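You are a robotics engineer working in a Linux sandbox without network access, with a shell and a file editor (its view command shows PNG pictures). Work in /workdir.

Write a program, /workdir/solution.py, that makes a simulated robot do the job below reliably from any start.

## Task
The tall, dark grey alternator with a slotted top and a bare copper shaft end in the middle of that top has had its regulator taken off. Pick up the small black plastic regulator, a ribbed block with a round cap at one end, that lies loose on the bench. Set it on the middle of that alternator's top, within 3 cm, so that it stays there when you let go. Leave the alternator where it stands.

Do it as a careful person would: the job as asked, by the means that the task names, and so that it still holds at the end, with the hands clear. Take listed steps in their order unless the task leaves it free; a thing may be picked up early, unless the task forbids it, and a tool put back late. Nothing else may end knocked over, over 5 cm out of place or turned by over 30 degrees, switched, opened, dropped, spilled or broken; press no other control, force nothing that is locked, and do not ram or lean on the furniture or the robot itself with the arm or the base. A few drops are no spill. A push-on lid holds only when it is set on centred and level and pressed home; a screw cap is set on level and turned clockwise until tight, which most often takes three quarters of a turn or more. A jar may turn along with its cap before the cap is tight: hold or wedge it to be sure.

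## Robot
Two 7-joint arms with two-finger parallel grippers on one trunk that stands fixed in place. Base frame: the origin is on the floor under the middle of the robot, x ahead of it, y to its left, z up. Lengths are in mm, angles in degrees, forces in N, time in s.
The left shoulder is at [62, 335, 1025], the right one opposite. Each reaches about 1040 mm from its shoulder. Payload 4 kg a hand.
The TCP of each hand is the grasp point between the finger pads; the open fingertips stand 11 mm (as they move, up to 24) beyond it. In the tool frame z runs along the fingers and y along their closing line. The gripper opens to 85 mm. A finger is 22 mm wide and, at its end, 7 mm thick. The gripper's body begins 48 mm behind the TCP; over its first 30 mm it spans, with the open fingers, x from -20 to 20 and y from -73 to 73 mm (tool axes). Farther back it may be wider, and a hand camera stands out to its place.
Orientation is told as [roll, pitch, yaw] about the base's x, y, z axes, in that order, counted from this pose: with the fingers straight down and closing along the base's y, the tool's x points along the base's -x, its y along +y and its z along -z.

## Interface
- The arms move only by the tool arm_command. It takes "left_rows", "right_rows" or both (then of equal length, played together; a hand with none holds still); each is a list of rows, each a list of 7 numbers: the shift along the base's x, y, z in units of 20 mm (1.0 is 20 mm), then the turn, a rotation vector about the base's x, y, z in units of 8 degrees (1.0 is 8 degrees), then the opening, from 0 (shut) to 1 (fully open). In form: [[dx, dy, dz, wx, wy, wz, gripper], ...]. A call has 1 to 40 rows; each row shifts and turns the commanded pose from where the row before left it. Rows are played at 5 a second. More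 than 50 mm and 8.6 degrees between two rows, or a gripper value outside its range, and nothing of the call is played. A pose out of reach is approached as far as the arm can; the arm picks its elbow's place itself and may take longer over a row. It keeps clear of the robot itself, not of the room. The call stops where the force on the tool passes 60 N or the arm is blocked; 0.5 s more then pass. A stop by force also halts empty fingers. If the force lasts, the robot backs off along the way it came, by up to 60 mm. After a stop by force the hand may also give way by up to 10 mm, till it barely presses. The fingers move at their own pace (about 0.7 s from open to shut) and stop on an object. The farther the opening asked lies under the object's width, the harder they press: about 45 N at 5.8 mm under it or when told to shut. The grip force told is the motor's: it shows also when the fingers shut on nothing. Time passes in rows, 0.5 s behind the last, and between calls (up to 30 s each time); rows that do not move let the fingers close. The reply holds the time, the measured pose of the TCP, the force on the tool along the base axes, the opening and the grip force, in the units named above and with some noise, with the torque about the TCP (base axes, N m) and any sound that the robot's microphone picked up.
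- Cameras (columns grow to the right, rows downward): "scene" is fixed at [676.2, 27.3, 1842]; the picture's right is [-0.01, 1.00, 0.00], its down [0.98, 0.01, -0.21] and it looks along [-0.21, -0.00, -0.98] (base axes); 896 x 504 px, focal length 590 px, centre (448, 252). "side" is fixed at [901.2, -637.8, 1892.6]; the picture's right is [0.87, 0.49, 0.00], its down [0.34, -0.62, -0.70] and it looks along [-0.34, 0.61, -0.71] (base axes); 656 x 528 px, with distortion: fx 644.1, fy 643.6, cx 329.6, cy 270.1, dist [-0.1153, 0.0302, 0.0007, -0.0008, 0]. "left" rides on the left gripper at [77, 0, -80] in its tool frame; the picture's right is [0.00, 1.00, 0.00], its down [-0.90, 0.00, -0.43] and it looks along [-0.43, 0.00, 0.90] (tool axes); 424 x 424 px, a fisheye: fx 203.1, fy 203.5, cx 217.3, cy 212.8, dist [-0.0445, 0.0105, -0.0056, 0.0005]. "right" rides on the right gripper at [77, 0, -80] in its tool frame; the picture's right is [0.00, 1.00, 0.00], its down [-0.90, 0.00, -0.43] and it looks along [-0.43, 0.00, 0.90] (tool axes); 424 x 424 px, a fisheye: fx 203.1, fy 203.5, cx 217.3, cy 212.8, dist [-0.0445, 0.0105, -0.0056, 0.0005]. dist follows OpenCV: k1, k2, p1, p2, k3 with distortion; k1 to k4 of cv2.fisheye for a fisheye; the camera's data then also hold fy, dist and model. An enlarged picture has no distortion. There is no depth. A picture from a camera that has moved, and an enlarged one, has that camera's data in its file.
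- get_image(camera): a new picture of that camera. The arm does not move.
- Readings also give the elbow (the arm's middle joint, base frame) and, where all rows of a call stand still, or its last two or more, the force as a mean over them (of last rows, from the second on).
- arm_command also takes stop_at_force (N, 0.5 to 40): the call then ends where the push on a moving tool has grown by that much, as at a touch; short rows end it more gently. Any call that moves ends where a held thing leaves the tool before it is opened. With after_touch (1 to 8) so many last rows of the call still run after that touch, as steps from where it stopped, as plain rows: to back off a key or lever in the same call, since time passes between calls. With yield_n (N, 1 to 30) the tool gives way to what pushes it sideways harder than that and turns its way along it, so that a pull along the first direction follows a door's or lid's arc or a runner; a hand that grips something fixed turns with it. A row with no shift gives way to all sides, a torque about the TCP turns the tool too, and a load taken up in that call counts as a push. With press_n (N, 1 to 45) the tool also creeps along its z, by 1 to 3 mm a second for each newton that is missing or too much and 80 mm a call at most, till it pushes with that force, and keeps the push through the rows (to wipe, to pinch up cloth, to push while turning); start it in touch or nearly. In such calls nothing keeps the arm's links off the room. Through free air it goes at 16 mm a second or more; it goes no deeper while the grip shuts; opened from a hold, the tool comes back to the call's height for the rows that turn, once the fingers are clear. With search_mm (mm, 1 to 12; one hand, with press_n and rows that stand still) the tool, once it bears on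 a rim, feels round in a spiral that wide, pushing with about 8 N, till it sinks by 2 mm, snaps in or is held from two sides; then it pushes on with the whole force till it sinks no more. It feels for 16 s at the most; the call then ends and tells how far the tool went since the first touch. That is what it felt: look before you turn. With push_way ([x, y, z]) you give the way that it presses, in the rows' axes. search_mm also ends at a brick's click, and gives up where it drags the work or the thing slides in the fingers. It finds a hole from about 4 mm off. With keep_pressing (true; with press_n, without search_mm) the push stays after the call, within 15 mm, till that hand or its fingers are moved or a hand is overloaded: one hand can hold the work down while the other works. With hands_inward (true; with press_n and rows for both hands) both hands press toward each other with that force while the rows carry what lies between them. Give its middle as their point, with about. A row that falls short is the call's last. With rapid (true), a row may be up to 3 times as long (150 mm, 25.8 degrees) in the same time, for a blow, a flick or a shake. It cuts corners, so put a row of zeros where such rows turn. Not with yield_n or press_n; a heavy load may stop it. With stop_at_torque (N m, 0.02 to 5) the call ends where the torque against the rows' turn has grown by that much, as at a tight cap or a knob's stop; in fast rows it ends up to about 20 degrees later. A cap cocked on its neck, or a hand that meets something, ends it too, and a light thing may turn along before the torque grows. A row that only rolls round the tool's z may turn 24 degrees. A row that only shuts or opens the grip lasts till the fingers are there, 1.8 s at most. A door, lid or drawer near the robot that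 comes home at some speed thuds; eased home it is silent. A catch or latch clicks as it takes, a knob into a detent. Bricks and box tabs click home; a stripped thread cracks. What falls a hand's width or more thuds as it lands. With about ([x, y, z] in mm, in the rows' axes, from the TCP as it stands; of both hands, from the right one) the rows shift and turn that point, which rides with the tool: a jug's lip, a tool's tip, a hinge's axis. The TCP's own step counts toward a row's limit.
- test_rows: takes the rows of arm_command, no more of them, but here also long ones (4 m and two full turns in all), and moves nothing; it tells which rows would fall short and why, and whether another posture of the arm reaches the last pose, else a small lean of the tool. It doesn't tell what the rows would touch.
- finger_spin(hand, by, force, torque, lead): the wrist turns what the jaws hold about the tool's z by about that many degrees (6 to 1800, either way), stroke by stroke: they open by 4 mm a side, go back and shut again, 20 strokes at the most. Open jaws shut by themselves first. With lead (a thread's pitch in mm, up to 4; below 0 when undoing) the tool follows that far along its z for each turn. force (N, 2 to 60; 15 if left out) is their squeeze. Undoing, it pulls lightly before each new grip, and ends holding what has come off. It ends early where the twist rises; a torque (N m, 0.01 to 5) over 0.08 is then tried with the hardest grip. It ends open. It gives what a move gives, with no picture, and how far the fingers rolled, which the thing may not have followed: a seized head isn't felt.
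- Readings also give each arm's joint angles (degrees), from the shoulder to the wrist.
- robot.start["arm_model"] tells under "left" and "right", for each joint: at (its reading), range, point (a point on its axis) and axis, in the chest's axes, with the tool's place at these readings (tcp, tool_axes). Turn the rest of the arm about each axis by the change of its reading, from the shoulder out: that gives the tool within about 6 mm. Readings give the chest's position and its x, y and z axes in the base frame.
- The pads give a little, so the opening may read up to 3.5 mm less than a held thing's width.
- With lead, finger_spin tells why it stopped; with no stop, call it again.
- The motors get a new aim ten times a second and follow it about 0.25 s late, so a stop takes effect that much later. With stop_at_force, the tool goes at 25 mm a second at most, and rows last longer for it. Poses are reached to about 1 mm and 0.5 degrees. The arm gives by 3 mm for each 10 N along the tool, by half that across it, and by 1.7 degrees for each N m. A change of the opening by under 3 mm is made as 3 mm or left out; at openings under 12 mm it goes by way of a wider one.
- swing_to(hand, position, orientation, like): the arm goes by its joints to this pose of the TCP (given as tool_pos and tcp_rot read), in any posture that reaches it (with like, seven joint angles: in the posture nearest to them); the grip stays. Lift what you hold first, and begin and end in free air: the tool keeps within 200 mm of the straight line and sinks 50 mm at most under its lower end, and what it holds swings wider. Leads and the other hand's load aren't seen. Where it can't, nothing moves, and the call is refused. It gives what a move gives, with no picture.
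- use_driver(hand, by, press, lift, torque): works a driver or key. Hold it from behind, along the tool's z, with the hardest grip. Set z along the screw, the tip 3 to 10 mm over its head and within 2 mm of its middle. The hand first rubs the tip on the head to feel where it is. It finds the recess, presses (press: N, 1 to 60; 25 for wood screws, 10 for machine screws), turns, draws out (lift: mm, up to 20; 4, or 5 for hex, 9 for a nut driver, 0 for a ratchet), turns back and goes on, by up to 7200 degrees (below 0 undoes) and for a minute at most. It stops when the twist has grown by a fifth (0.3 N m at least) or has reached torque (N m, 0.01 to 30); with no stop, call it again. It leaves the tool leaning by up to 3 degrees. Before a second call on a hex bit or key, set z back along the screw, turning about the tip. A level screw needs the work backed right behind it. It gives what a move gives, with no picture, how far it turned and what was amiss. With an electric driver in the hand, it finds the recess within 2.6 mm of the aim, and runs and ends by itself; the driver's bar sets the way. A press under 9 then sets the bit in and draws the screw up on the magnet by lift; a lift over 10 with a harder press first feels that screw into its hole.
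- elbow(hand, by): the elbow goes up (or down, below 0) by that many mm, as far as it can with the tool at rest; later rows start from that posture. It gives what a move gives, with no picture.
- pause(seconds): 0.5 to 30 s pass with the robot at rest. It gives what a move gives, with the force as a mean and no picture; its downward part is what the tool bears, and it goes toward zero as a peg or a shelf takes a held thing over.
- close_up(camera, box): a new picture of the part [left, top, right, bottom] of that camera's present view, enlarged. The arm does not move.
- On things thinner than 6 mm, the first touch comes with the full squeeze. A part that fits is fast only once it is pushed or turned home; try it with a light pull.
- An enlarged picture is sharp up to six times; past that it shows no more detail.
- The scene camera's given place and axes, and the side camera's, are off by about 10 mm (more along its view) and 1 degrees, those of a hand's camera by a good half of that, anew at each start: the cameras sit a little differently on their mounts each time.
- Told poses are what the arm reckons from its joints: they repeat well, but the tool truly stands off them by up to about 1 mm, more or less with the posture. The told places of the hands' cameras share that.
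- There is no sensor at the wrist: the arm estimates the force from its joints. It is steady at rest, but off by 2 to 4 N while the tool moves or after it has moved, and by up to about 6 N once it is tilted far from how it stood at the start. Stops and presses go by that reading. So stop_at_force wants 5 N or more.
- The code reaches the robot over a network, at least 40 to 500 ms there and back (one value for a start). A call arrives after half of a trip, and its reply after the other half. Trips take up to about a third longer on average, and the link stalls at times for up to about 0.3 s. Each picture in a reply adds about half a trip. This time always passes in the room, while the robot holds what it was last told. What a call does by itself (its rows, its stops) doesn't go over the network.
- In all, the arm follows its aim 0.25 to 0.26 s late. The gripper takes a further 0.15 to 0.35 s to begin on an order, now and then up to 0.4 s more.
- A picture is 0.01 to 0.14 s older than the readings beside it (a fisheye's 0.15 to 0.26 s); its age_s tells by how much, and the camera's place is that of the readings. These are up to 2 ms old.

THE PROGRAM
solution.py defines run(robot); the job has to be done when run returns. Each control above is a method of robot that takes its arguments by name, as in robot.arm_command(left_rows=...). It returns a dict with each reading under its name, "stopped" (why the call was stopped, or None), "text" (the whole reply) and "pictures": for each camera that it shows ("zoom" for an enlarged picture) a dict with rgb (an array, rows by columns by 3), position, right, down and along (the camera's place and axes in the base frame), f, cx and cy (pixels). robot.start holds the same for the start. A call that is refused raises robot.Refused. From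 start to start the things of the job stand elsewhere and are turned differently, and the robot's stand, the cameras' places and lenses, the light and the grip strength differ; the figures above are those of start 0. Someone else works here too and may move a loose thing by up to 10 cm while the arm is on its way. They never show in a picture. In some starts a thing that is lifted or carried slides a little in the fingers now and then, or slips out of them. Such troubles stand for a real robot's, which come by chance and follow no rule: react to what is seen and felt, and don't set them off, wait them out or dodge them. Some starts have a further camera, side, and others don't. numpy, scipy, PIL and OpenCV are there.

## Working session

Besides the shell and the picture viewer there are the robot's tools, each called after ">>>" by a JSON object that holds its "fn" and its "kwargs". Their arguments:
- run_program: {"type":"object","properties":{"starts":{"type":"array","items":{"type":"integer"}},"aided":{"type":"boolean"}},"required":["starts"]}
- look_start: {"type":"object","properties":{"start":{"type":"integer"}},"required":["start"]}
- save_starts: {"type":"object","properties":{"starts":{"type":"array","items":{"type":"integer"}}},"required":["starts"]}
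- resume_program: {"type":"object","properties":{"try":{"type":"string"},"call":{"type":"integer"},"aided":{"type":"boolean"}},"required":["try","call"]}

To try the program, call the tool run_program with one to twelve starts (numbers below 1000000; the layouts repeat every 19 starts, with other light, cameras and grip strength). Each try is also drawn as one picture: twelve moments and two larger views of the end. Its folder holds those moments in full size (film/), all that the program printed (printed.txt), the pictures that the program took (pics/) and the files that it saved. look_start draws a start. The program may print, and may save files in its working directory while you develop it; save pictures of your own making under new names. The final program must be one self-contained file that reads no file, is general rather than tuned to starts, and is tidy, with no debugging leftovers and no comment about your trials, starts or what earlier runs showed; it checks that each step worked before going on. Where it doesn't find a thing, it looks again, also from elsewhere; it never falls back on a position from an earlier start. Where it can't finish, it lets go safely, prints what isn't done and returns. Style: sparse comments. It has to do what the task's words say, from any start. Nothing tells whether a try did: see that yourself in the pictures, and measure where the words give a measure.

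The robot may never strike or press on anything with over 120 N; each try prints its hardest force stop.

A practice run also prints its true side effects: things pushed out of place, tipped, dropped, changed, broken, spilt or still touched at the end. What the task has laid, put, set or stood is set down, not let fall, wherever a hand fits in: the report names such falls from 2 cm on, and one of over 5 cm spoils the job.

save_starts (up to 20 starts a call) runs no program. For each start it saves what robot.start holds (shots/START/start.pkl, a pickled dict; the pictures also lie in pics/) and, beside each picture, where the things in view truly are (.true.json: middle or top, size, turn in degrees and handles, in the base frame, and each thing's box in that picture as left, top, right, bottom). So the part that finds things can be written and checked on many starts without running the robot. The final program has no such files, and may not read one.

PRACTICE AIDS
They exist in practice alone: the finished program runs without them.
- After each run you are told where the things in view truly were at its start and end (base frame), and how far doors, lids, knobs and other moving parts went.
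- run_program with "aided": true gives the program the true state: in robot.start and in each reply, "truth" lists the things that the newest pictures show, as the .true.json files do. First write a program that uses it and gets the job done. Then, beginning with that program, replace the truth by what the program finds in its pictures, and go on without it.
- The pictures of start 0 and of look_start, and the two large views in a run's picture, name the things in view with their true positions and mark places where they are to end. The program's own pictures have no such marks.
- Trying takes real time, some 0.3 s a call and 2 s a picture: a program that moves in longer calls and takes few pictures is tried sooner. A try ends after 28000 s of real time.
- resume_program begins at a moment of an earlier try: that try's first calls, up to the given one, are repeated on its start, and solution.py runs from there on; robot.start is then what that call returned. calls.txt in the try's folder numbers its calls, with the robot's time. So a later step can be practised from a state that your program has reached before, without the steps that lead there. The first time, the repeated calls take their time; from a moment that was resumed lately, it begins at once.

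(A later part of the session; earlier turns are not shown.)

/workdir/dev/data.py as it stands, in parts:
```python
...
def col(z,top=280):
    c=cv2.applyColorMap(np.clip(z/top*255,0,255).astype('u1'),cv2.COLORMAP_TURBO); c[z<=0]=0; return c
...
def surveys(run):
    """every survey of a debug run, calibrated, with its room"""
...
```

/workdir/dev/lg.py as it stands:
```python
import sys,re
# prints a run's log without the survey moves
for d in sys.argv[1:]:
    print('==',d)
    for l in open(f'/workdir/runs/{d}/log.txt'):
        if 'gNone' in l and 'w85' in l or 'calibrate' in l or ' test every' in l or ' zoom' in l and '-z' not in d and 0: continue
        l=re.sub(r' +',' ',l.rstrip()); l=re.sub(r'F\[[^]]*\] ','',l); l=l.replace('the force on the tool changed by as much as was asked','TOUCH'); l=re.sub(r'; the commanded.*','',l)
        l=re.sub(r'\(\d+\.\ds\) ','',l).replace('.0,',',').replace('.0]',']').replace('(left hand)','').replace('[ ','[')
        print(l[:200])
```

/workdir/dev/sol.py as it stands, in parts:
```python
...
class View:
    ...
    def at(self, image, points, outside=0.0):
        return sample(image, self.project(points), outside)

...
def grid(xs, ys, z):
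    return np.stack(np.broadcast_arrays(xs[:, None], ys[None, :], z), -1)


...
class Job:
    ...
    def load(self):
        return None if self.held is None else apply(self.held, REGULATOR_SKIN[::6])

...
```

```bash
cd /workdir; ls runs/036_start84 runs/036_start84/film; python3 dev/lg.py 036_start84 | grep -v 'zoom\|elbow' | cut -c1-220 | head -150
```

```text
runs/036_start84:
calls.txt
data.pkl
film
film.png
log.txt
pics
printed.txt
solution.py

runs/036_start84/film:
00_402s.png
01_425s.png
02_480s.png
03_514s.png
04_558s.png
05_593s.png
06_625s.png
07_689s.png
08_734s.png
09_774s.png
10_816s.png
11_853s.png
== 036_start84
 find_alternator bench 882.3 [626.1 -107.7 1025.1] rpy [-0. -0. 12.] true [625, -108, 956]
 likely_places [479.3 514.2 891.9]/167 [599.4 104.7 889.6]/168
 route 34 poses left 31.7
#38 480.2s 15rows g15 [605.5 194.2 1224.6] lean 16 az 180 flip q567 [4, 97, -40] w85.1 | reg [599, 99, 905] yaw 117.0 tilt 90
#39 483.9s 15rows g15 [585. 205.5 1228. ] lean 13 az 180 flip q567 [9, 101, 13] w85.1 | reg [599, 99, 905] yaw 117.0 tilt 90
#40 485.4s 4rows g15 [579.8 208.3 1229.5] lean 12 az 180 flip q567 [10, 104, 24] w85.1 | reg [599, 99, 905] yaw 117.0 tilt 90
 identify #42 1 views none true [[599, 99, 905], 117, 90]
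 route 18 poses left 29.0
#43 513.9s 15rows g15 [634.1 61.5 1213.5] lean 22 az 163 flip q567 [17, 91, 58] w85.1 | reg [599, 99, 905] yaw 117.0 tilt 90
#44 515.7s 3rows g15 [646.9 34.3 1210.7] lean 25 az 160 flip q567 [18, 88, 67] w85.1 | reg [599, 99, 905] yaw 117.0 tilt 90
 route 18 poses left 30.0
#47 524.8s 15rows g15 [587.1 184. 1226.2] lean 14 az 176 flip q567 [10, 100, 28] w85.1 | reg [599, 99, 905] yaw 117.0 tilt 90
#48 526.5s 3rows g15 [579.4 208.5 1229.3] lean 12 az 179 flip q567 [9, 103, 24] w85.1 | reg [599, 99, 905] yaw 117.0 tilt 90
 identify #50 2 views score 0.66 0.15 [599.1 99. 905.2] tilt 90 true [[599, 99, 905], 117, 90]
 picks 8
 w19 [604.6 78.8 914. ] lean 6 az 111 flip roll 42 slack 16.4 open 41
 w19 [604.7 78.2 912.5] lean 1 az 115 low roll -142 slack 14.9 open 41
 w19 [604.5 78.7 912.7] lean 1 az 83 low roll -140 slack 14.6 open 41
 route 25 poses left 8.9
#52 560.6s 6rows gNone [579.5 208.1 1229.1] lean 12 az 179 flip q567 [9, 103, 24] w41.2 | reg [599, 99, 905] yaw 117.0 tilt 90
#53 568.3s 15rows g15 [593.5 130.8 1075.2] lean 7 az 152 flip q567 [7, 82, 27] w41.2 | reg [599, 99, 905] yaw 117.0 tilt 90
#54 573.6s 10rows g15 [602.9 84.4 967.5] lean 6 az 116 flip q567 [8, 72, 34] w41.2 | reg [599, 99, 905] yaw 117.0 tilt 90
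 fit_regulator #56 1v score 1.49 err [-0.2 -0.1 1.3] tilt 90/90 yaw 117/117.0
 fit_regulator #56 3v score 1.59 err [-0.1 -0.1 1.2] tilt 90/90 yaw 117/117.0
 fit_regulator #56 3v score 1.59 err [-0. -0.1 1.2] tilt 90/90 yaw 116/117.0
#57 584.1s 4rows g10 [603.9 79.2 914. ] lean 6 az 105 flip q567 [8, 66, 34] w41.2 | reg [599, 99, 905] yaw 117.0 tilt 90
 fit_regulator #59 1v score 1.43 err [-0.2 0.2 1.5] tilt 90/90 yaw 116/117.0
 fit_regulator #59 3v score 1.61 err [-0. -0. 1.5] tilt 90/90 yaw 116/117.0
 fit_regulator #59 3v score 1.61 err [-0. -0. 1.5] tilt 90/90 yaw 116/117.0
#60 593.2s 6rows gNone [603.8 78.7 914.5] lean 6 az 107 flip q567 [8, 66, 34] w14.7 | reg [600, 100, 905] yaw 120.0 tilt 91
#61 595.7s 6rows gNone [603.9 78.8 914.5] lean 6 az 106 flip q567 [8, 66, 34] w41.2 | reg [599, 100, 905] yaw 117.0 tilt 90
#62 598.5s 3rows g15 [602.4 83.8 969.9] lean 6 az 107 flip q567 [7, 74, 34] w41.2 | reg [599, 100, 905] yaw 117.0 tilt 90
>> Not yet: the fingers missed the regulator.
 route 22 poses left 20.7
#63 607.6s 15rows g15 [632.7 48.1 1134.5] lean 17 az 156 flip q567 [15, 84, 54] w41.2 | reg [599, 100, 905] yaw 117.0 tilt 90
#64 611.5s 7rows g15 [646.4 34.2 1211.4] lean 25 az 160 flip q567 [19, 89, 68] w41.2 | reg [599, 100, 905] yaw 117.0 tilt 90
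 find_alternator bench 881.5 [626. -107.9 1024.7] rpy [-0. -0. 12.2] true [625, -108, 956]
 likely_places [599.2 105.3 891.1]/168
 new_lumps [595.6 105.4 907.9]/11
 route 33 poses left 34.0
#102 688.5s 15rows g15 [601.6 215.9 1224.2] lean 17 az 180 flip q567 [2, 95, -37] w85.1 | reg [599, 100, 905] yaw 117.0 tilt 90
#103 692.2s 15rows g15 [587. 226.8 1225.9] lean 13 az 182 flip q567 [6, 100, 16] w85.1 | reg [599, 100, 905] yaw 117.0 tilt 90
#104 693.5s 3rows g15 [579.3 228.1 1229.2] lean 12 az 181 flip q567 [6, 102, 27] w85.1 | reg [599, 100, 905] yaw 117.0 tilt 90
 route 15 poses left 35.0
#107 702.8s 15rows g15 [665.5 88.9 1211.6] lean 30 az 160 flip q567 [4, 75, -3] w85.1 | reg [599, 100, 905] yaw 117.0 tilt 90
 identify #109 2 views score 0.77 0.04 [599.5 99.9 906.1] tilt 90 true [[599, 100, 905], 117, 90]
 picks 10
 w29 [587.9 135.2 936.5] lean 27 az 98 low roll -19 slack -0.0 open 51
 w29 [589.3 135.6 936.4] lean 26 az 104 low roll -16 slack 0.0 open 51
 w19 [605.1 79.4 914.3] lean 1 az 117 low roll -142 slack 16.8 open 41
 route 22 poses left 25.2
#111 736.7s 6rows gNone [665.5 89.5 1211.9] lean 30 az 160 flip q567 [4, 75, -4] w51.3 | reg [599, 100, 905] yaw 117.0 tilt 90
#112 744.3s 15rows g15 [609.3 137.7 1054.5] lean 23 az 118 flip q567 [-17, 66, -19] w51.3 | reg [599, 100, 905] yaw 117.0 tilt 90
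#113 748.1s 7rows g15 [583.7 159.5 985.5] lean 27 az 98 low q567 [-27, 63, -22] w51.3 | reg [599, 100, 905] yaw 117.0 tilt 90
 fit_regulator #115 1v score 1.40 err [0.8 -1.2 0.3] tilt 90/90 yaw 117/117.0
 fit_regulator #115 3v score 1.75 err [0.7 -0.3 1.2] tilt 90/90 yaw 117/117.0
 fit_regulator #115 3v score 1.75 err [0.7 -0.2 1.3] tilt 90/90 yaw 117/117.0
#116 756.5s 4rows g10 [587.9 134.8 936.8] lean 27 az 98 low q567 [-28, 56, -21] w51.3 | reg [599, 100, 905] yaw 117.0 tilt 90
 fit_regulator #118 1v score 1.45 err [0.7 -0.8 1.1] tilt 90/90 yaw 117/117.0
 fit_regulator #118 3v score 1.59 err [0.7 -0.4 1.2] tilt 90/90 yaw 117/117.0
 fit_regulator #118 3v score 1.58 err [0.8 -0.3 1.3] tilt 90/90 yaw 117/117.0
#119 768.6s 6rows gNone [588.2 134.4 936.6] lean 27 az 98 low q567 [-27, 56, -22] w29.2 | reg [600, 97, 905] yaw 130.0 tilt 93
#120 774.4s 7rows g12 [588.2 135. 1064.2] lean 27 az 98 low q567 [-25, 74, -31] w29.2 | reg [600, 98, 1032] yaw 129.0 tilt 94
 seat [579.2 -108.1 1044.4] lean 81 az 206 flip
 route 61 poses left 7.0
#121 780.5s 15rows g15 [592.4 80.6 1089. ] lean 11 az 177 flip q567 [2, 81, -58] w28.8 | reg [612, 62, 1047] yaw 106.0 tilt 74
#122 784.1s 15rows g15 [591.8 26. 1109.6] lean 34 az 219 flip q567 [24, 86, -77] w29.2 | reg [623, 25, 1071] yaw 96.0 tilt 49
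#123 787.8s 15rows g15 [587.3 -37.1 1115.9] lean 61 az 215 flip q567 [44, 81, -96] w28.8 | reg [631, -32, 1093] yaw 83.0 tilt 25
#124 792.2s 15rows g15 [579.6 -102.3 1089.9] lean 81 az 207 flip q567 [59, 74, -115] w28.3 | reg [629, -101, 1083] yaw 72.0 tilt 7
#125 793.3s 1rows g15 [579. -107.7 1080.2] lean 81 az 207 flip q567 [59, 75, -115] w28.3 | reg [628, -106, 1073] yaw 72.0 tilt 7
 fit_held #127 scores 0.24 0.68 sight 0.79 err [0.7 -1.8 -2.3] tilt 6/7 yaw 71/72.0
 seat [577.1 -107.4 1046.9] lean 85 az 207 flip
#130 801.4s 1rows g15 [577.3 -107.4 1082.8] lean 85 az 207 flip q567 [61, 76, -113] w28.1 | reg [627, -105, 1077] yaw 72.0 tilt 1
#131 805.0s 15rows g5 [577.2 -107. 1053.1] lean 84 az 207 flip q567 [61, 75, -116] w28.1 | reg [627, -105, 1047] yaw 72.0 tilt 2
#132 807.5s 9rows g5 [575.9 -107.6 1042.8] lean 85 az 207 flip q567 [60, 75, -117] w27.6 | reg [625, -106, 1037] yaw 70.0 tilt 1 stopped in row 9 : TOUCH
 sits_alike False
 fit_held #134 scores 0.20 0.63 sight 0.77 err [0.1 -1.4 -2.3] tilt 0/1 yaw 65/65.0
 balanced True
#135 815.6s 6rows gNone [576.6 -107.8 1042.6] lean 85 az 207 flip q567 [60, 76, -116] w40.7 | reg [627, -110, 1037] yaw 60.0 tilt 0
#136 818.4s 3rows g15 [528.4 -133.8 1047.6] lean 85 az 207 flip q567 [58, 81, -115] w40.7 | reg [619, -126, 1033] yaw 96.0 tilt 23
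 fit_regulator #138 1v score 0.38 err [6.4 21.2 3.5] tilt 3/23 yaw 71/96.0
>> Not yet: the regulator is no longer where it was.
 route 55 poses left 25.9
#139 829.4s 15rows g15 [548.4 -98.6 1096.6] lean 69 az 209 flip q567 [-13, 68, -56] w40.7 | reg [619, -126, 1033] yaw 96.0 tilt 23 ['heard: thud, thud, thud, thud']
#141 831.2s 15rows g15 [548.4 -98.6 1096.4] lean 69 az 209 flip q567 [-13, 68, -56] w40.7 | reg [619, -126, 1033] yaw 96.0 tilt 23 REACH
>> Not yet: the hand was stopped on its way.
 route 45 poses left 54.3
#142 833.1s 15rows g15 [548.4 -98.6 1096.4] lean 69 az 209 flip q567 [-13, 68, -56] w40.7 | reg [619, -126, 1033] yaw 96.0 tilt 23 REACH
>> Not yet: the hand was stopped on its way.
 route 45 poses left 54.6
#143 835.1s 15rows g15 [548.4 -98.6 1096.4] lean 69 az 209 flip q567 [-13, 68, -56] w40.7 | reg [619, -126, 1033] yaw 96.0 tilt 23 REACH
>> Not yet: the hand was stopped on its way.
 route 45 poses left 56.6
#144 837.0s 15rows g15 [548.4 -98.6 1096.4] lean 69 az 209 flip q567 [-13, 68, -56] w40.7 | reg [619, -126, 1033] yaw 96.0 tilt 23 REACH
>> Not yet: the hand was stopped on its way.
 route 46 poses left 52.4
#145 839.2s 15rows g15 [548.4 -98.6 1096.4] lean 69 az 209 flip q567 [-13, 68, -56] w40.7 | reg [619, -126, 1033] yaw 96.0 tilt 23 REACH
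>> Not yet: the hand was stopped on its way.
 route 45 poses left 53.4
#146 843.5s 15rows g15 [549.1 -97.9 1099. ] lean 67 az 208 flip q567 [-15, 68, -53] w40.7 | reg [619, -126, 1033] yaw 96.0 tilt 23 REACH
>> Not yet: the hand was stopped on its way.
 route 44 poses left 56.3
#147 845.4s 15rows g15 [549.1 -97.9 1099. ] lean 67 az 208 flip q567 [-15, 68, -53] w40.7 | reg [619, -126, 1033] yaw 96.0 tilt 23 REACH
>> Not yet: the hand was stopped on its way.
 route 44 poses left 56.6
#148 847.6s 15rows g15 [549.1 -97.9 1098.9] lean 67 az 208 flip q567 [-15, 68, -53] w40.7 | reg [619, -126, 1033] yaw 96.0 tilt 23 REACH
>> Not yet: the hand was stopped on its way.
 route 44 poses left 55.9
#149 849.5s 15rows g15 [549.1 -97.9 1099. ] lean 67 az 208 flip q567 [-15, 68, -53] w40.7 | reg [619, -126, 1033] yaw 96.0 tilt 23 REACH
>> Not yet: the hand was stopped on its way.
 route 44 poses left 56.3
#150 851.5s 15rows g15 [549.1 -97.9 1099. ] lean 67 az 208 flip q567 [-15, 68, -53] w40.7 | reg [619, -126, 1033] yaw 96.0 tilt 23 REACH
>> Not yet: the hand was stopped on its way.
 route 44 poses left 56.4
#151 853.4s 15rows g15 [549.1 -97.9 1099. ] lean 67 az 208 flip q567 [-15, 68, -53] w40.7 | reg [619, -126, 1033] yaw 96.0 tilt 23 REACH
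>> The hand is not clear: the hand was stopped on its way.
>> Not done: the regulator is not known to rest on the middle of the alternator.
peak ['VmHWM:\t 451912 kB']
```

View /workdir/runs/036_start84/film.png

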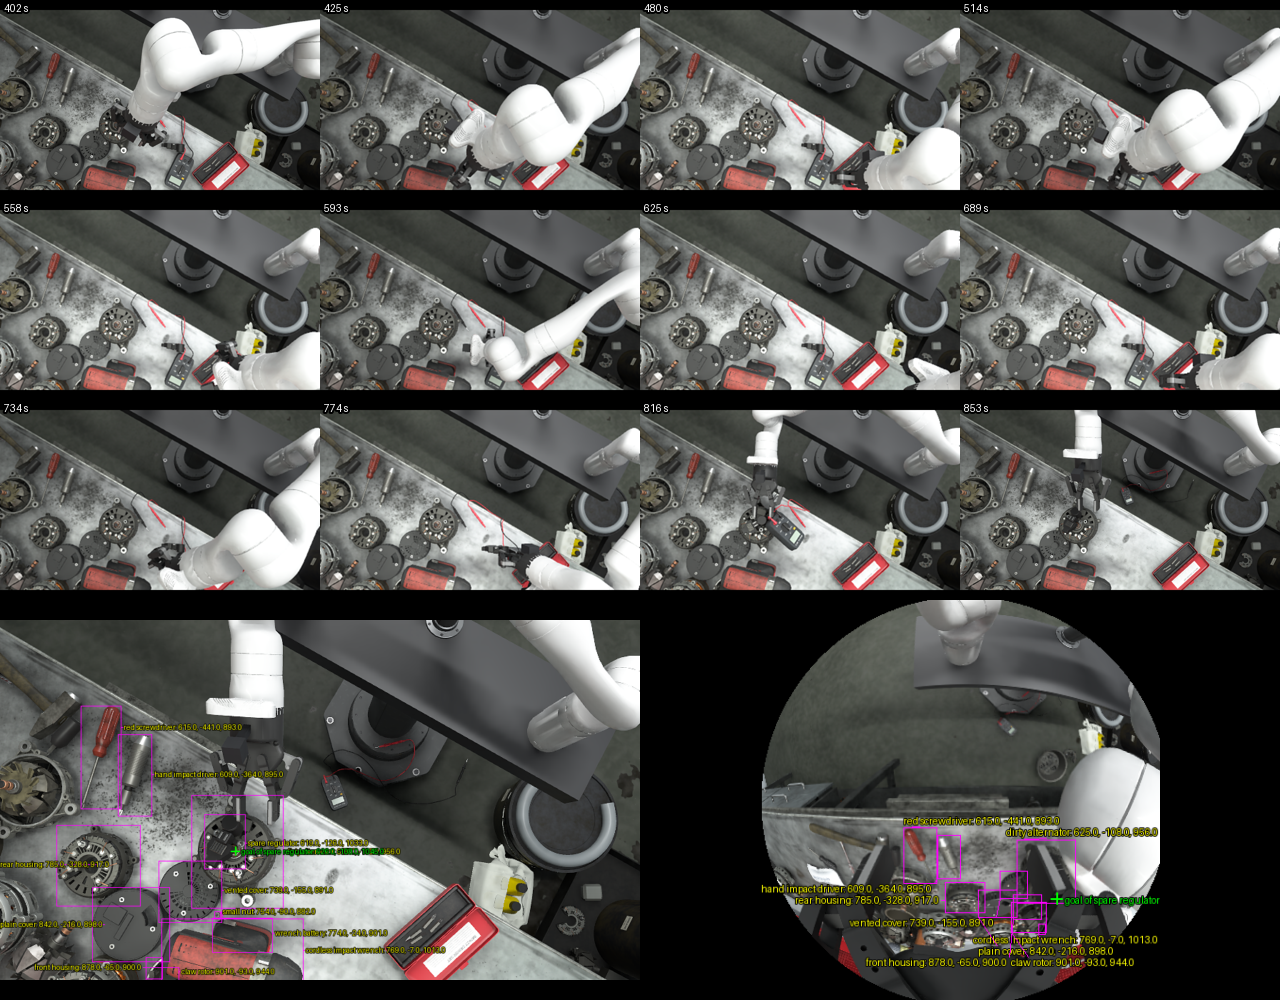

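```bash
cd /workdir; grep -n '#13[6-9]\|#14[0-3]' runs/036_start84/log.txt | cut -c1-300; python3 - <<'E'
import pickle,numpy as np
d=pickle.load(open('runs/036_start84/data.pkl','rb'))
for i in range(134,143):
    n,k,r=d['calls'][i]
    print(i+1,n,{a:b for a,b in k.items() if 'rows' not in a})
    print(r['text'][:900])
E
```

```text
121:#136 818.4s 3rows g15 [ 528.4 -133.8 1047.6] lean 85 az 207 flip q567 [58, 81, -115] F[3.2, 3.4, -2.2] w40.7 | reg [619.0, -126.0, 1033.0] yaw 96.0 tilt 23   
122:#138 zoom | reg [619.0, -126.0, 1033.0] yaw 96.0 tilt 23
123:   fit_regulator (0.7s) #138 1v score 0.38 err [ 6.4 21.2  3.5] tilt 3/23 yaw 71/96.0
126:#139 829.4s 15rows g15 [ 548.4  -98.6 1096.6] lean 69 az 209 flip q567 [-13, 68, -56] F[0.5, 1.6, -0.2] w40.7 | reg [619.0, -126.0, 1033.0] yaw 96.0 tilt 23   ['heard: thud, thud, thud, thud']
127:#140 elbow 146 -> [34.0, -69.1, 1156.0]
128:#141 831.2s 15rows g15 [ 548.4  -98.6 1096.4] lean 69 az 209 flip q567 [-13, 68, -56] F[0.6, 1.5, -0.1] w40.7 | reg [619.0, -126.0, 1033.0] yaw 96.0 tilt 23  REACH 
131:#142 833.1s 15rows g15 [ 548.4  -98.6 1096.4] lean 69 az 209 flip q567 [-13, 68, -56] F[0.4, 1.6, -0.1] w40.7 | reg [619.0, -126.0, 1033.0] yaw 96.0 tilt 23  REACH 
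134:#143 835.1s 15rows g15 [ 548.4  -98.6 1096.4] lean 69 az 209 flip q567 [-13, 68, -56] F[0.4, 1.5, -0.1] w40.7 | reg [619.0, -126.0, 1033.0] yaw 96.0 tilt 23  REACH 
135 arm_command {}
clock: 815.6
left_tool_pos: [576.6, -107.8, 1042.6]
left_tcp_rot: [-7.8, 84.5, -160.4]
left_ft_force: [-0.3, 3.3, -0.4]
left_mean force: [-0.22, 3.17, -0.03]
left_moment: [-0.48, 0.27, -0.34]
left_grip_width: 40.7
left_grasp_force: 0.3
left_joint angles: [80.9, 61.9, 31.5, 63.4, 60.1, 75.5, -116.3]
left_elbow: [125.1, -37.1, 1219.9]
right_tool_pos: [330.4, -329.8, 1199.6]
right_tcp_rot: [0.0, 0.0, 0.0]
right_ft_force: [0.5, 1.7, 1.6]
right_mean force: [0.44, 1.67, 1.59]
right_moment: [-0.01, -0.01, -0.17]
right_grip_width: 85.1
right_grasp_force: 0.0
right_joint angles: [34.0, -6.9, 28.8, 83.9, 3.4, 102.1, 175.3]
right_elbow: [24.2, -361.9, 1443.1]
left joints allow a turn about the tool's z of: [290.0, -120.0]
chest position: [-0.0, 0.0, 1024.7]
chest axes: [[1.0, 0.0, 0.0], [0.0, 1.0, 0.0], [0.0, 0.0, 1.0]]
136 arm_command {'stop_at_force': 15}
clock: 818.4
left_tool_pos: [528.4, -133.8, 1047.6]
left_tcp_rot: [-9.2, 84.6, -162.0]
left_ft_force: [3.2, 3.4, -2.2]
left_moment: [-0.48, 0.24, -0.37]
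left_grip_width: 40.7
left_grasp_force: 0.1
left_joint angles: [85.1, 62.1, 30.8, 61.3, 58.3, 80.7, -114.9]
left_elbow: [98.0, -42.0, 1219.1]
right_tool_pos: [330.5, -329.8, 1199.5]
right_tcp_rot: [0.0, 0.0, 0.0]
right_ft_force: [0.5, 1.7, 1.5]
right_moment: [-0.01, -0.01, -0.16]
right_grip_width: 85.1
right_grasp_force: 0.0
right_joint angles: [34.0, -6.9, 28.8, 83.9, 3.4, 102.1, 175.3]
right_elbow: [24.2, -361.9, 1443.1]
left joints allow a turn about the tool's z of: [290.0, -120.0]
chest position: [0.1, 0.0, 1024.7]
chest axes: [[1.0, 0.0, -0.0001], [0.0, 1.0, 0.0], [0.0001, 0.0, 1.0]]
137 arm_command {}
clock: 819.5
left_tool_pos: [528.7, -133.5, 1047.7]
left_tcp_rot: [-9.3, 84.6, -162.0]
left_ft_force: [3.5, 3.4, -2.1]
left_mean force: [3.32, 3.44, -2.15]
left_moment: [-0.48, 0.25, -0.37]
left_grip_width: 40.7
left_grasp_force: 0.1
left_joint angles: [85.0, 62.2, 30.8, 61.3, 58.3, 80.7, -114.9]
left_elbow: [99.1, -42.1, 1217.9]
right_tool_pos: [330.4, -329.8, 1199.5]
right_tcp_rot: [0.0, 0.0, 0.0]
right_ft_force: [0.4, 1.6, 1.7]
right_mean force: [0.5, 1.66, 1.55]
right_moment: [-0.01, -0.03, -0.16]
right_grip_width: 85.1
right_grasp_force: 0.1
right_joint angles: [34.0, -6.9, 28.8, 83.9, 3.4, 102.1, 175.3]
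right_elbow: [24.2, -361.9, 1443.1]
left joints allow a turn about the tool's z of: [290.0, -120.0]
chest position: [-0.0, 0.0, 1024.7]
chest axes: [[1.0, 0.0, 0.0], [0.0, 1.0, 0.0], [0.0, 0.0, 1.0]]
138 close_up {'camera': 'left', 'box': [179, 155, 298, 274]}
3.23 times; it has an f, cx and cy of its own
139 arm_command {'stop_at_force': 15}
clock: 829.4
left_tool_pos: [548.4, -98.6, 1096.6]
left_tcp_rot: [-26.9, 65.9, 179.6]
left_ft_force: [0.5, 1.6, -0.2]
left_moment: [-0.4, 0.08, -0.16]
left_grip_width: 40.7
left_grasp_force: 0.1
left_joint angles: [95.4, 71.0, 92.2, 61.1, -12.7, 68.0, -56.4]
left_elbow: [34.0, -69.1, 1156.0]
right_tool_pos: [330.4, -329.8, 1199.6]
right_tcp_rot: [0.0, 0.0, 0.0]
right_ft_force: [-0.2, 1.8, 1.6]
right_moment: [-0.07, -0.15, -0.16]
right_grip_width: 85.1
right_grasp_force: 0.0
right_joint angles: [34.0, -6.9, 28.8, 83.9, 3.4, 102.1, 175.3]
right_elbow: [24.2, -361.9, 1443.1]
left joints allow a turn about the tool's z of: [0.0, -20.0]
chest position: [-0.0, 0.0, 1024.7]
chest axes: [[1.0, 0.0, 0.0], [0.0, 1.0, 0.0], [0.0, 0.0, 1.0]]
heard: thud, thud, thud, thud
140 elbow {'hand': 'left', 'by': 145.6586578149686}
clock: 830.3
left_tool_pos: [548.4, -98.6, 1096.4]
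left_tcp_rot: [-27.0, 65.9, 179.5]
left_ft_force: [0.4, 1.5, -0.2]
left_moment: [-0.39, 0.07, -0.15]
left_grip_width: 40.7
left_grasp_force: 0.0
left_joint angles: [95.4, 71.0, 92.2, 61.1, -12.7, 68.0, -56.4]
left_elbow: [34.0, -69.1, 1156.0]
left hand out of reach, approached as far as the arm can: row 1
right_tool_pos: [330.4, -329.8, 1199.6]
right_tcp_rot: [0.0, 0.0, 0.0]
right_ft_force: [-0.1, 1.7, 1.3]
right_moment: [-0.04, -0.11, -0.16]
right_grip_width: 85.1
right_grasp_force: 0.1
right_joint angles: [34.0, -6.9, 28.8, 83.9, 3.4, 102.1, 175.3]
right_elbow: [24.2, -361.9, 1443.1]
chest position: [-0.0, 0.0, 1024.7]
chest axes: [[1.0, 0.0, 0.0], [0.0, 1.0, 0.0], [0.0, 0.0, 1.0]]
heard: thud
141 arm_command {'stop_at_force': 15}
clock: 831.2
left_tool_pos: [548.4, -98.6, 1096.4]
left_tcp_rot: [-26.9, 65.9, 179.5]
left_ft_force: [0.6, 1.5, -0.1]
left_moment: [-0.4, 0.11, -0.14]
left_grip_width: 40.7
left_grasp_force: 0.1
left_joint angles: [95.4, 71.0, 92.2, 61.1, -12.7, 68.0, -56.4]
left_elbow: [34.0, -69.1, 1156.0]
left hand out of reach, approached as far as the arm can: row 1 (row 1: the arm would meet the other arm; short by 7.0 mm and 6.0 degrees)
right_tool_pos: [330.4, -329.8, 1199.6]
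right_tcp_rot: [0.0, 0.0, 0.0]
right_ft_force: [0.0, 1.8, 1.5]
right_moment: [-0.04, -0.12, -0.16]
right_grip_width: 85.1
right_grasp_force: 0.2
right_joint angles: [34.0, -6.9, 28.8, 83.9, 3.4, 102.1, 175.3]
right_elbow: [24.2, -361.9, 1443.1]
left joints allow a turn about the tool's z of: [0.0, -20.0]
chest position: [-0.0, 0.0, 1024.7]
chest axes: [[1.0, 0.0, 0.0], [0.0, 1.0, 0.0], [0.0, 0.0, 1.0]]
142 arm_command {'stop_at_force': 15}
clock: 833.1
left_tool_pos: [548.4, -98.6, 1096.4]
left_tcp_rot: [-26.9, 65.9, 179.5]
left_ft_force: [0.4, 1.6, -0.1]
left_moment: [-0.41, 0.1, -0.17]
left_grip_width: 40.7
left_grasp_force: 0.1
left_joint angles: [95.4, 71.0, 92.2, 61.1, -12.7, 68.0, -56.4]
left_elbow: [34.0, -69.1, 1156.0]
left hand out of reach, approached as far as the arm can: row 1 (row 1: the arm would meet the other arm; short by 4.0 mm and 2.0 degrees)
right_tool_pos: [330.4, -329.8, 1199.6]
right_tcp_rot: [0.0, 0.0, 0.0]
right_ft_force: [-0.1, 1.9, 1.3]
right_moment: [-0.06, -0.12, -0.16]
right_grip_width: 85.1
right_grasp_force: 0.0
right_joint angles: [34.0, -6.9, 28.8, 83.9, 3.4, 102.1, 175.3]
right_elbow: [24.2, -361.9, 1443.1]
left joints allow a turn about the tool's z of: [0.0, -20.0]
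chest position: [-0.0, 0.0, 1024.7]
chest axes: [[1.0, 0.0, 0.0], [0.0, 1.0, 0.0], [0.0, 0.0, 1.0]]
143 arm_command {'stop_at_force': 15}
clock: 835.1
left_tool_pos: [548.4, -98.6, 1096.4]
left_tcp_rot: [-26.9, 65.9, 179.5]
left_ft_force: [0.4, 1.5, -0.1]
left_moment: [-0.4, 0.1, -0.16]
left_grip_width: 40.7
left_grasp_force: 0.1
left_joint angles: [95.4, 71.0, 92.2, 61.1, -12.7, 68.0, -56.4]
left_elbow: [34.0, -69.1, 1156.0]
left hand out of reach, approached as far as the arm can: row 1 (row 1: the arm would meet the other arm; short by 4.0 mm and 1.0 degrees)
right_tool_pos: [330.4, -329.8, 1199.6]
right_tcp_rot: [0.0, 0.0, 0.0]
right_ft_force: [-0.1, 1.9, 1.3]
right_moment: [-0.06, -0.12, -0.16]
right_grip_width: 85.1
right_grasp_force: 0.0
right_joint angles: [34.0, -6.9, 28.8, 83.9, 3.4, 102.1, 175.3]
right_elbow: [24.2, -361.9, 1443.1]
left joints allow a turn about the tool's z of: [0.0, -20.0]
chest position: [-0.0, 0.0, 1024.7]
chest axes: [[1.0, 0.0, 0.0], [0.0, 1.0, 0.0], [0.0, 0.0, 1.0]]
```

```bash
cd /workdir; python3 - <<'E'
import pickle,numpy as np,cv2
d=pickle.load(open('runs/036_start84/data.pkl','rb'))
ims=[]
for i in (42,50,56,59,109,115,118,127,134):
    n,k,r=d['calls'][i-1]
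    p=r['pictures']['zoom']['rgb']
    im=cv2.resize(np.array(p,'u1'),(420,420))[...,::-1].copy()
    cv2.putText(im,str(i),(5,20),0,0.7,(0,255,255),2)
    ims.append(im)
cv2.imwrite('/tmp/a.png',np.vstack([np.hstack(ims[i:i+3]) for i in (0,3,6)]))
E
cat runs/036_start84/printed.txt | head -30
```

```text
Not yet: the fingers missed the regulator.
Not yet: the regulator is no longer where it was.
Not yet: the hand was stopped on its way.
Not yet: the hand was stopped on its way.
Not yet: the hand was stopped on its way.
Not yet: the hand was stopped on its way.
Not yet: the hand was stopped on its way.
Not yet: the hand was stopped on its way.
Not yet: the hand was stopped on its way.
Not yet: the hand was stopped on its way.
Not yet: the hand was stopped on its way.
Not yet: the hand was stopped on its way.
The hand is not clear: the hand was stopped on its way.
Not done: the regulator is not known to rest on the middle of the alternator.
```

View /tmp/a.png

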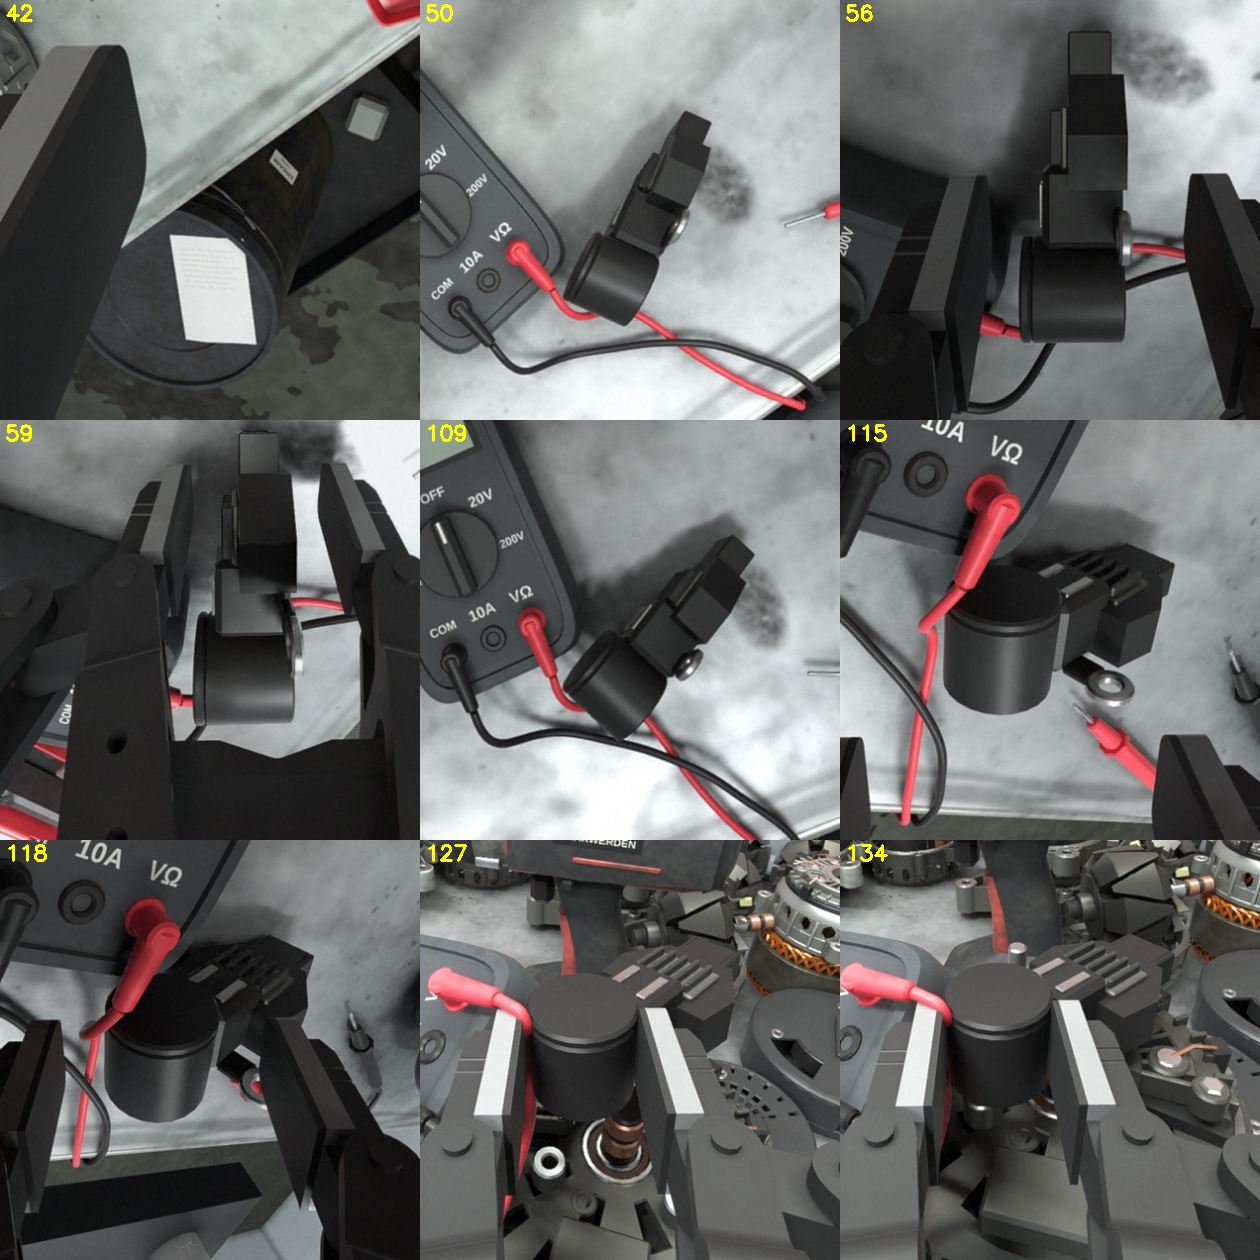

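```bash
cd /workdir; cat dev/data.py; cat /tmp/t31.py; cat dev/build.py
```

```text
import pickle,sys,time,os
sys.path.insert(0,'/workdir/dev')
import subprocess; subprocess.run([sys.executable,'/workdir/dev/build.py'])
from sol import *
np.set_printoptions(precision=2,suppress=True,linewidth=170)
def load(key):
    if key.startswith('o'):
        o=pickle.load(open(f'/workdir/runs/008_start{key[1:]}/survey.pkl','rb'))
        d=dict(survey=[dict(pic=v['raw'],truth=v['truth']) for v in o['views']],reg=[],alt=[],start=o['start'])
    else: d=pickle.load(open(f'/workdir/runs/010_start{key}/data.pkl','rb'))
    d['truth']={t['name']:t for v in d['survey'] for t in v['truth']}
    return d
def calibrated(key):
    d=load(key); views=[View(v['pic'],85) for v in d['survey']]
    f=f'/workdir/dev/cal_{key}.pkl'
    if not os.path.exists(f):
        t=time.time(); m,pts=calibrate(views); print('cal',time.time()-t)
        pickle.dump((m,pts,[inv(v.told)@v.pose for v in views]),open(f,'wb'))
    m,pts,offs=pickle.load(open(f,'rb'))
    for v,o in zip(views,offs): v.mount(o)
    d.update(views=views,mount=m,points=pts)
    return d
KEYS=['0','1','7','o0','o8','o14','o18']
def roomof(key,fresh=False):
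    d=calibrated(key); f=f'/workdir/dev/room_{key}.pkl'
    if fresh or not os.path.exists(f):
        t=time.time(); r=Room(d['views'],d['points'][:,2]); print(key,'room',round(time.time()-t),r.bench)
        pickle.dump(r,open(f,'wb'))
    d['room']=pickle.load(open(f,'rb')); return d
def truepose(t,kind):
    c=np.array(t['centre'],float)
    if kind=='reg': return pose(c-[0,0,14],[0,0,t['yaw']])
    return pose([c[0],c[1],1023],[0,0,t['yaw']+90])
def draw(model,T,v,size=600,half=None):
    k=size/v.grey.shape[1]; o=np.zeros(2)
    im=(255*(v.rgb[...,::-1]/255)**0.6).astype('u1')
    if half:
        h=half*v.scale(T[:3,3]); o=v.project(T[:3,3])-h; k=size/(2*h)
    im=cv2.warpAffine(im,np.array([[k,0,-o[0]*k],[0,k,-o[1]*k]]),(size,size),flags=cv2.INTER_CUBIC)
    p,a,s=model.edges(T,v)
    for (u,w),ss in zip((v.project(apply(T,p))-o)*k,s): cv2.circle(im,(int(u*8),int(w*8)),8,(0,255,0) if ss else (255,128,0),-1,shift=3)
    return im
def col(z,top=280):
    c=cv2.applyColorMap(np.clip(z/top*255,0,255).astype('u1'),cv2.COLORMAP_TURBO); c[z<=0]=0; return c
def roompic(r,alt,S=3):
    x0,y0=((alt[:2]+[-140,-160]-r.corner[:2])/4).astype(int); W,H=170,100
    o=r.corner+np.array([x0,y0,0])*4
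    def show(m,marks):
        im=cv2.resize(col(m),None,fx=S,fy=S,interpolation=0)
        for a,b,rr in marks: cv2.circle(im,(int(b/4*S),int(a/4*S)),int(rr/4*S),(255,255,255),1)
        return im
    sub=r.solid[x0:x0+H,y0:y0+W]; zz=5+4*np.arange(1,81)
    a=alt-o; mk=[(a[0],a[1],68),(a[0]+112,a[1]+221,12)]
    out=[show((sub*zz).max(2),mk),show((sub*zz)[:,:,:25].max(2),mk)]
    for y in (150,221):
        j=int((a[1]+y)/4); m=np.pad((sub[:,j-1:j+2].any(1)*zz).T[::-1],((20,0),(0,0))); xr=a[0]+112+(221-y)*.268
        out.append(show(m,[(400-(1070-o[2]),xr,12 if y>200 else 32)]))
    return np.hstack(out)
def surveys(run):
    """every survey of a debug run, calibrated, with its room"""
    f=f'/workdir/dev/sv_{run}.pkl'
    d=pickle.load(open(f'/workdir/runs/{run}/data.pkl','rb'))
    raw=[(n,r) for n,(name,k,r) in enumerate(d['calls']) if name=='get_image']
    cache=pickle.load(open(f,'rb')) if os.path.exists(f) else {}
    def get(i):
        part=raw[12*i:12*i+12]
        views=[View(r['pictures']['left'],d['calls'][n-1][2]['left_grip_width']) for n,r in part]
        if i not in cache:
            m,pts=calibrate(views); r=Room(views,pts[:,2]); r.distance=None; r.solid=np.packbits(r.solid)
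            cache[i]=([inv(v.told)@v.pose for v in views],r); pickle.dump(cache,open(f,'wb'))
        offs,r0=cache[i]
        import copy; r=copy.copy(r0); r.solid=np.unpackbits(r0.solid).astype(bool).reshape(190,290,80); r.update()
        for v,o in zip(views,offs): v.mount(o)
        return dict(views=views,room=r,truth={t['name']:t for n,x in part for t in x.get('truth',[])})
    return get,len(raw)//12
import sys; sys.path.insert(0,'/workdir/dev')
from data import *
get,n=surveys('029_start72'); print(n)
out=[]
for i in (1,2):
    s=get(i); r=s['room']; T=truepose(s['truth']['spare regulator'],'reg'); T[2,3]=r.bench; T[:2,3]+=[-2,0]
    r.replace(T,REGULATOR.parts,10)
    S=10; x0,y0=((np.array([640,90])-r.corner[:2])/4).astype(int); o=r.corner+np.array([x0,y0,0])*4
    sub=r.solid[x0:x0+55,y0:y0+55]; zz=5+4*np.arange(1,81)
    for m,top in (((sub*zz)[:,:,:22].max(2),100),((sub*zz).max(2),280)):
        im=cv2.resize(col(m,top),None,fx=S,fy=S,interpolation=0)
        for p in REGULATOR.parts:
            c=(apply(T,p.corners)-o)[:,1::-1]/4*S
            cv2.polylines(im,[cv2.convexHull(c.astype('i4'))],True,(255,255,255),1)
        t=s['truth']['digital multimeter']; print(t['centre'],t['yaw'])
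        c=(apply(pose(t['centre'],[0,0,t['yaw']]),np.array([(a*34,b*64.5,0) for a,b in ((1,1),(1,-1),(-1,-1),(-1,1))]))-o)[:,1::-1]/4*S
        cv2.polylines(im,[c.astype('i4')],True,(255,0,255),1)
        out.append(im)
cv2.imwrite('pics/a.png',np.vstack([np.hstack(out[:2]),np.hstack(out[2:])]))
import glob,sys
out=sys.argv[1] if len(sys.argv)>1 else '/workdir/dev/sol.py'
open(out,'w').write(''.join(open(f).read() for f in sorted(glob.glob('/workdir/dev/src/*.py'))).rstrip()+'\n')
```

```bash
cd /workdir; cat > /tmp/t40.py <<'E'
import sys; sys.path.insert(0,'/workdir/dev')
from data import *
get,n=surveys('036_start84'); print(n)
s=get(1); r=s['room']
t=s['truth']['spare regulator']; print(t)
S=8; x0,y0=((np.array([460,0])-r.corner[:2])/4).astype(int); o=r.corner+np.array([x0,y0,0])*4
sub=r.solid[x0:x0+70,y0:y0+70]; zz=5+4*np.arange(1,81)
a=cv2.resize(col((sub*zz)[:,:,:22].max(2),60),None,fx=S,fy=S,interpolation=0)
P=grid(o[0]+np.arange(560)*.5,o[1]+np.arange(560)*.5,r.bench+2)
ims=[a]+[s['views'][i].at(s['views'][i].rgb,P)[...,::-1] for i in (1,2,4,6,8)]
cv2.imwrite('/tmp/a.png',np.vstack([np.hstack(ims[:3]),np.hstack(ims[3:])]))
E
python3 /tmp/t40.py
```

```text
2
{'name': 'spare regulator', 'centre': [599.0, 100.0, 905.0], 'size': [61.0, 87.0, 28.0], 'yaw': 117.0, 'tilt': 90, 'foot_top_z': [861.0, 949.0]}
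```

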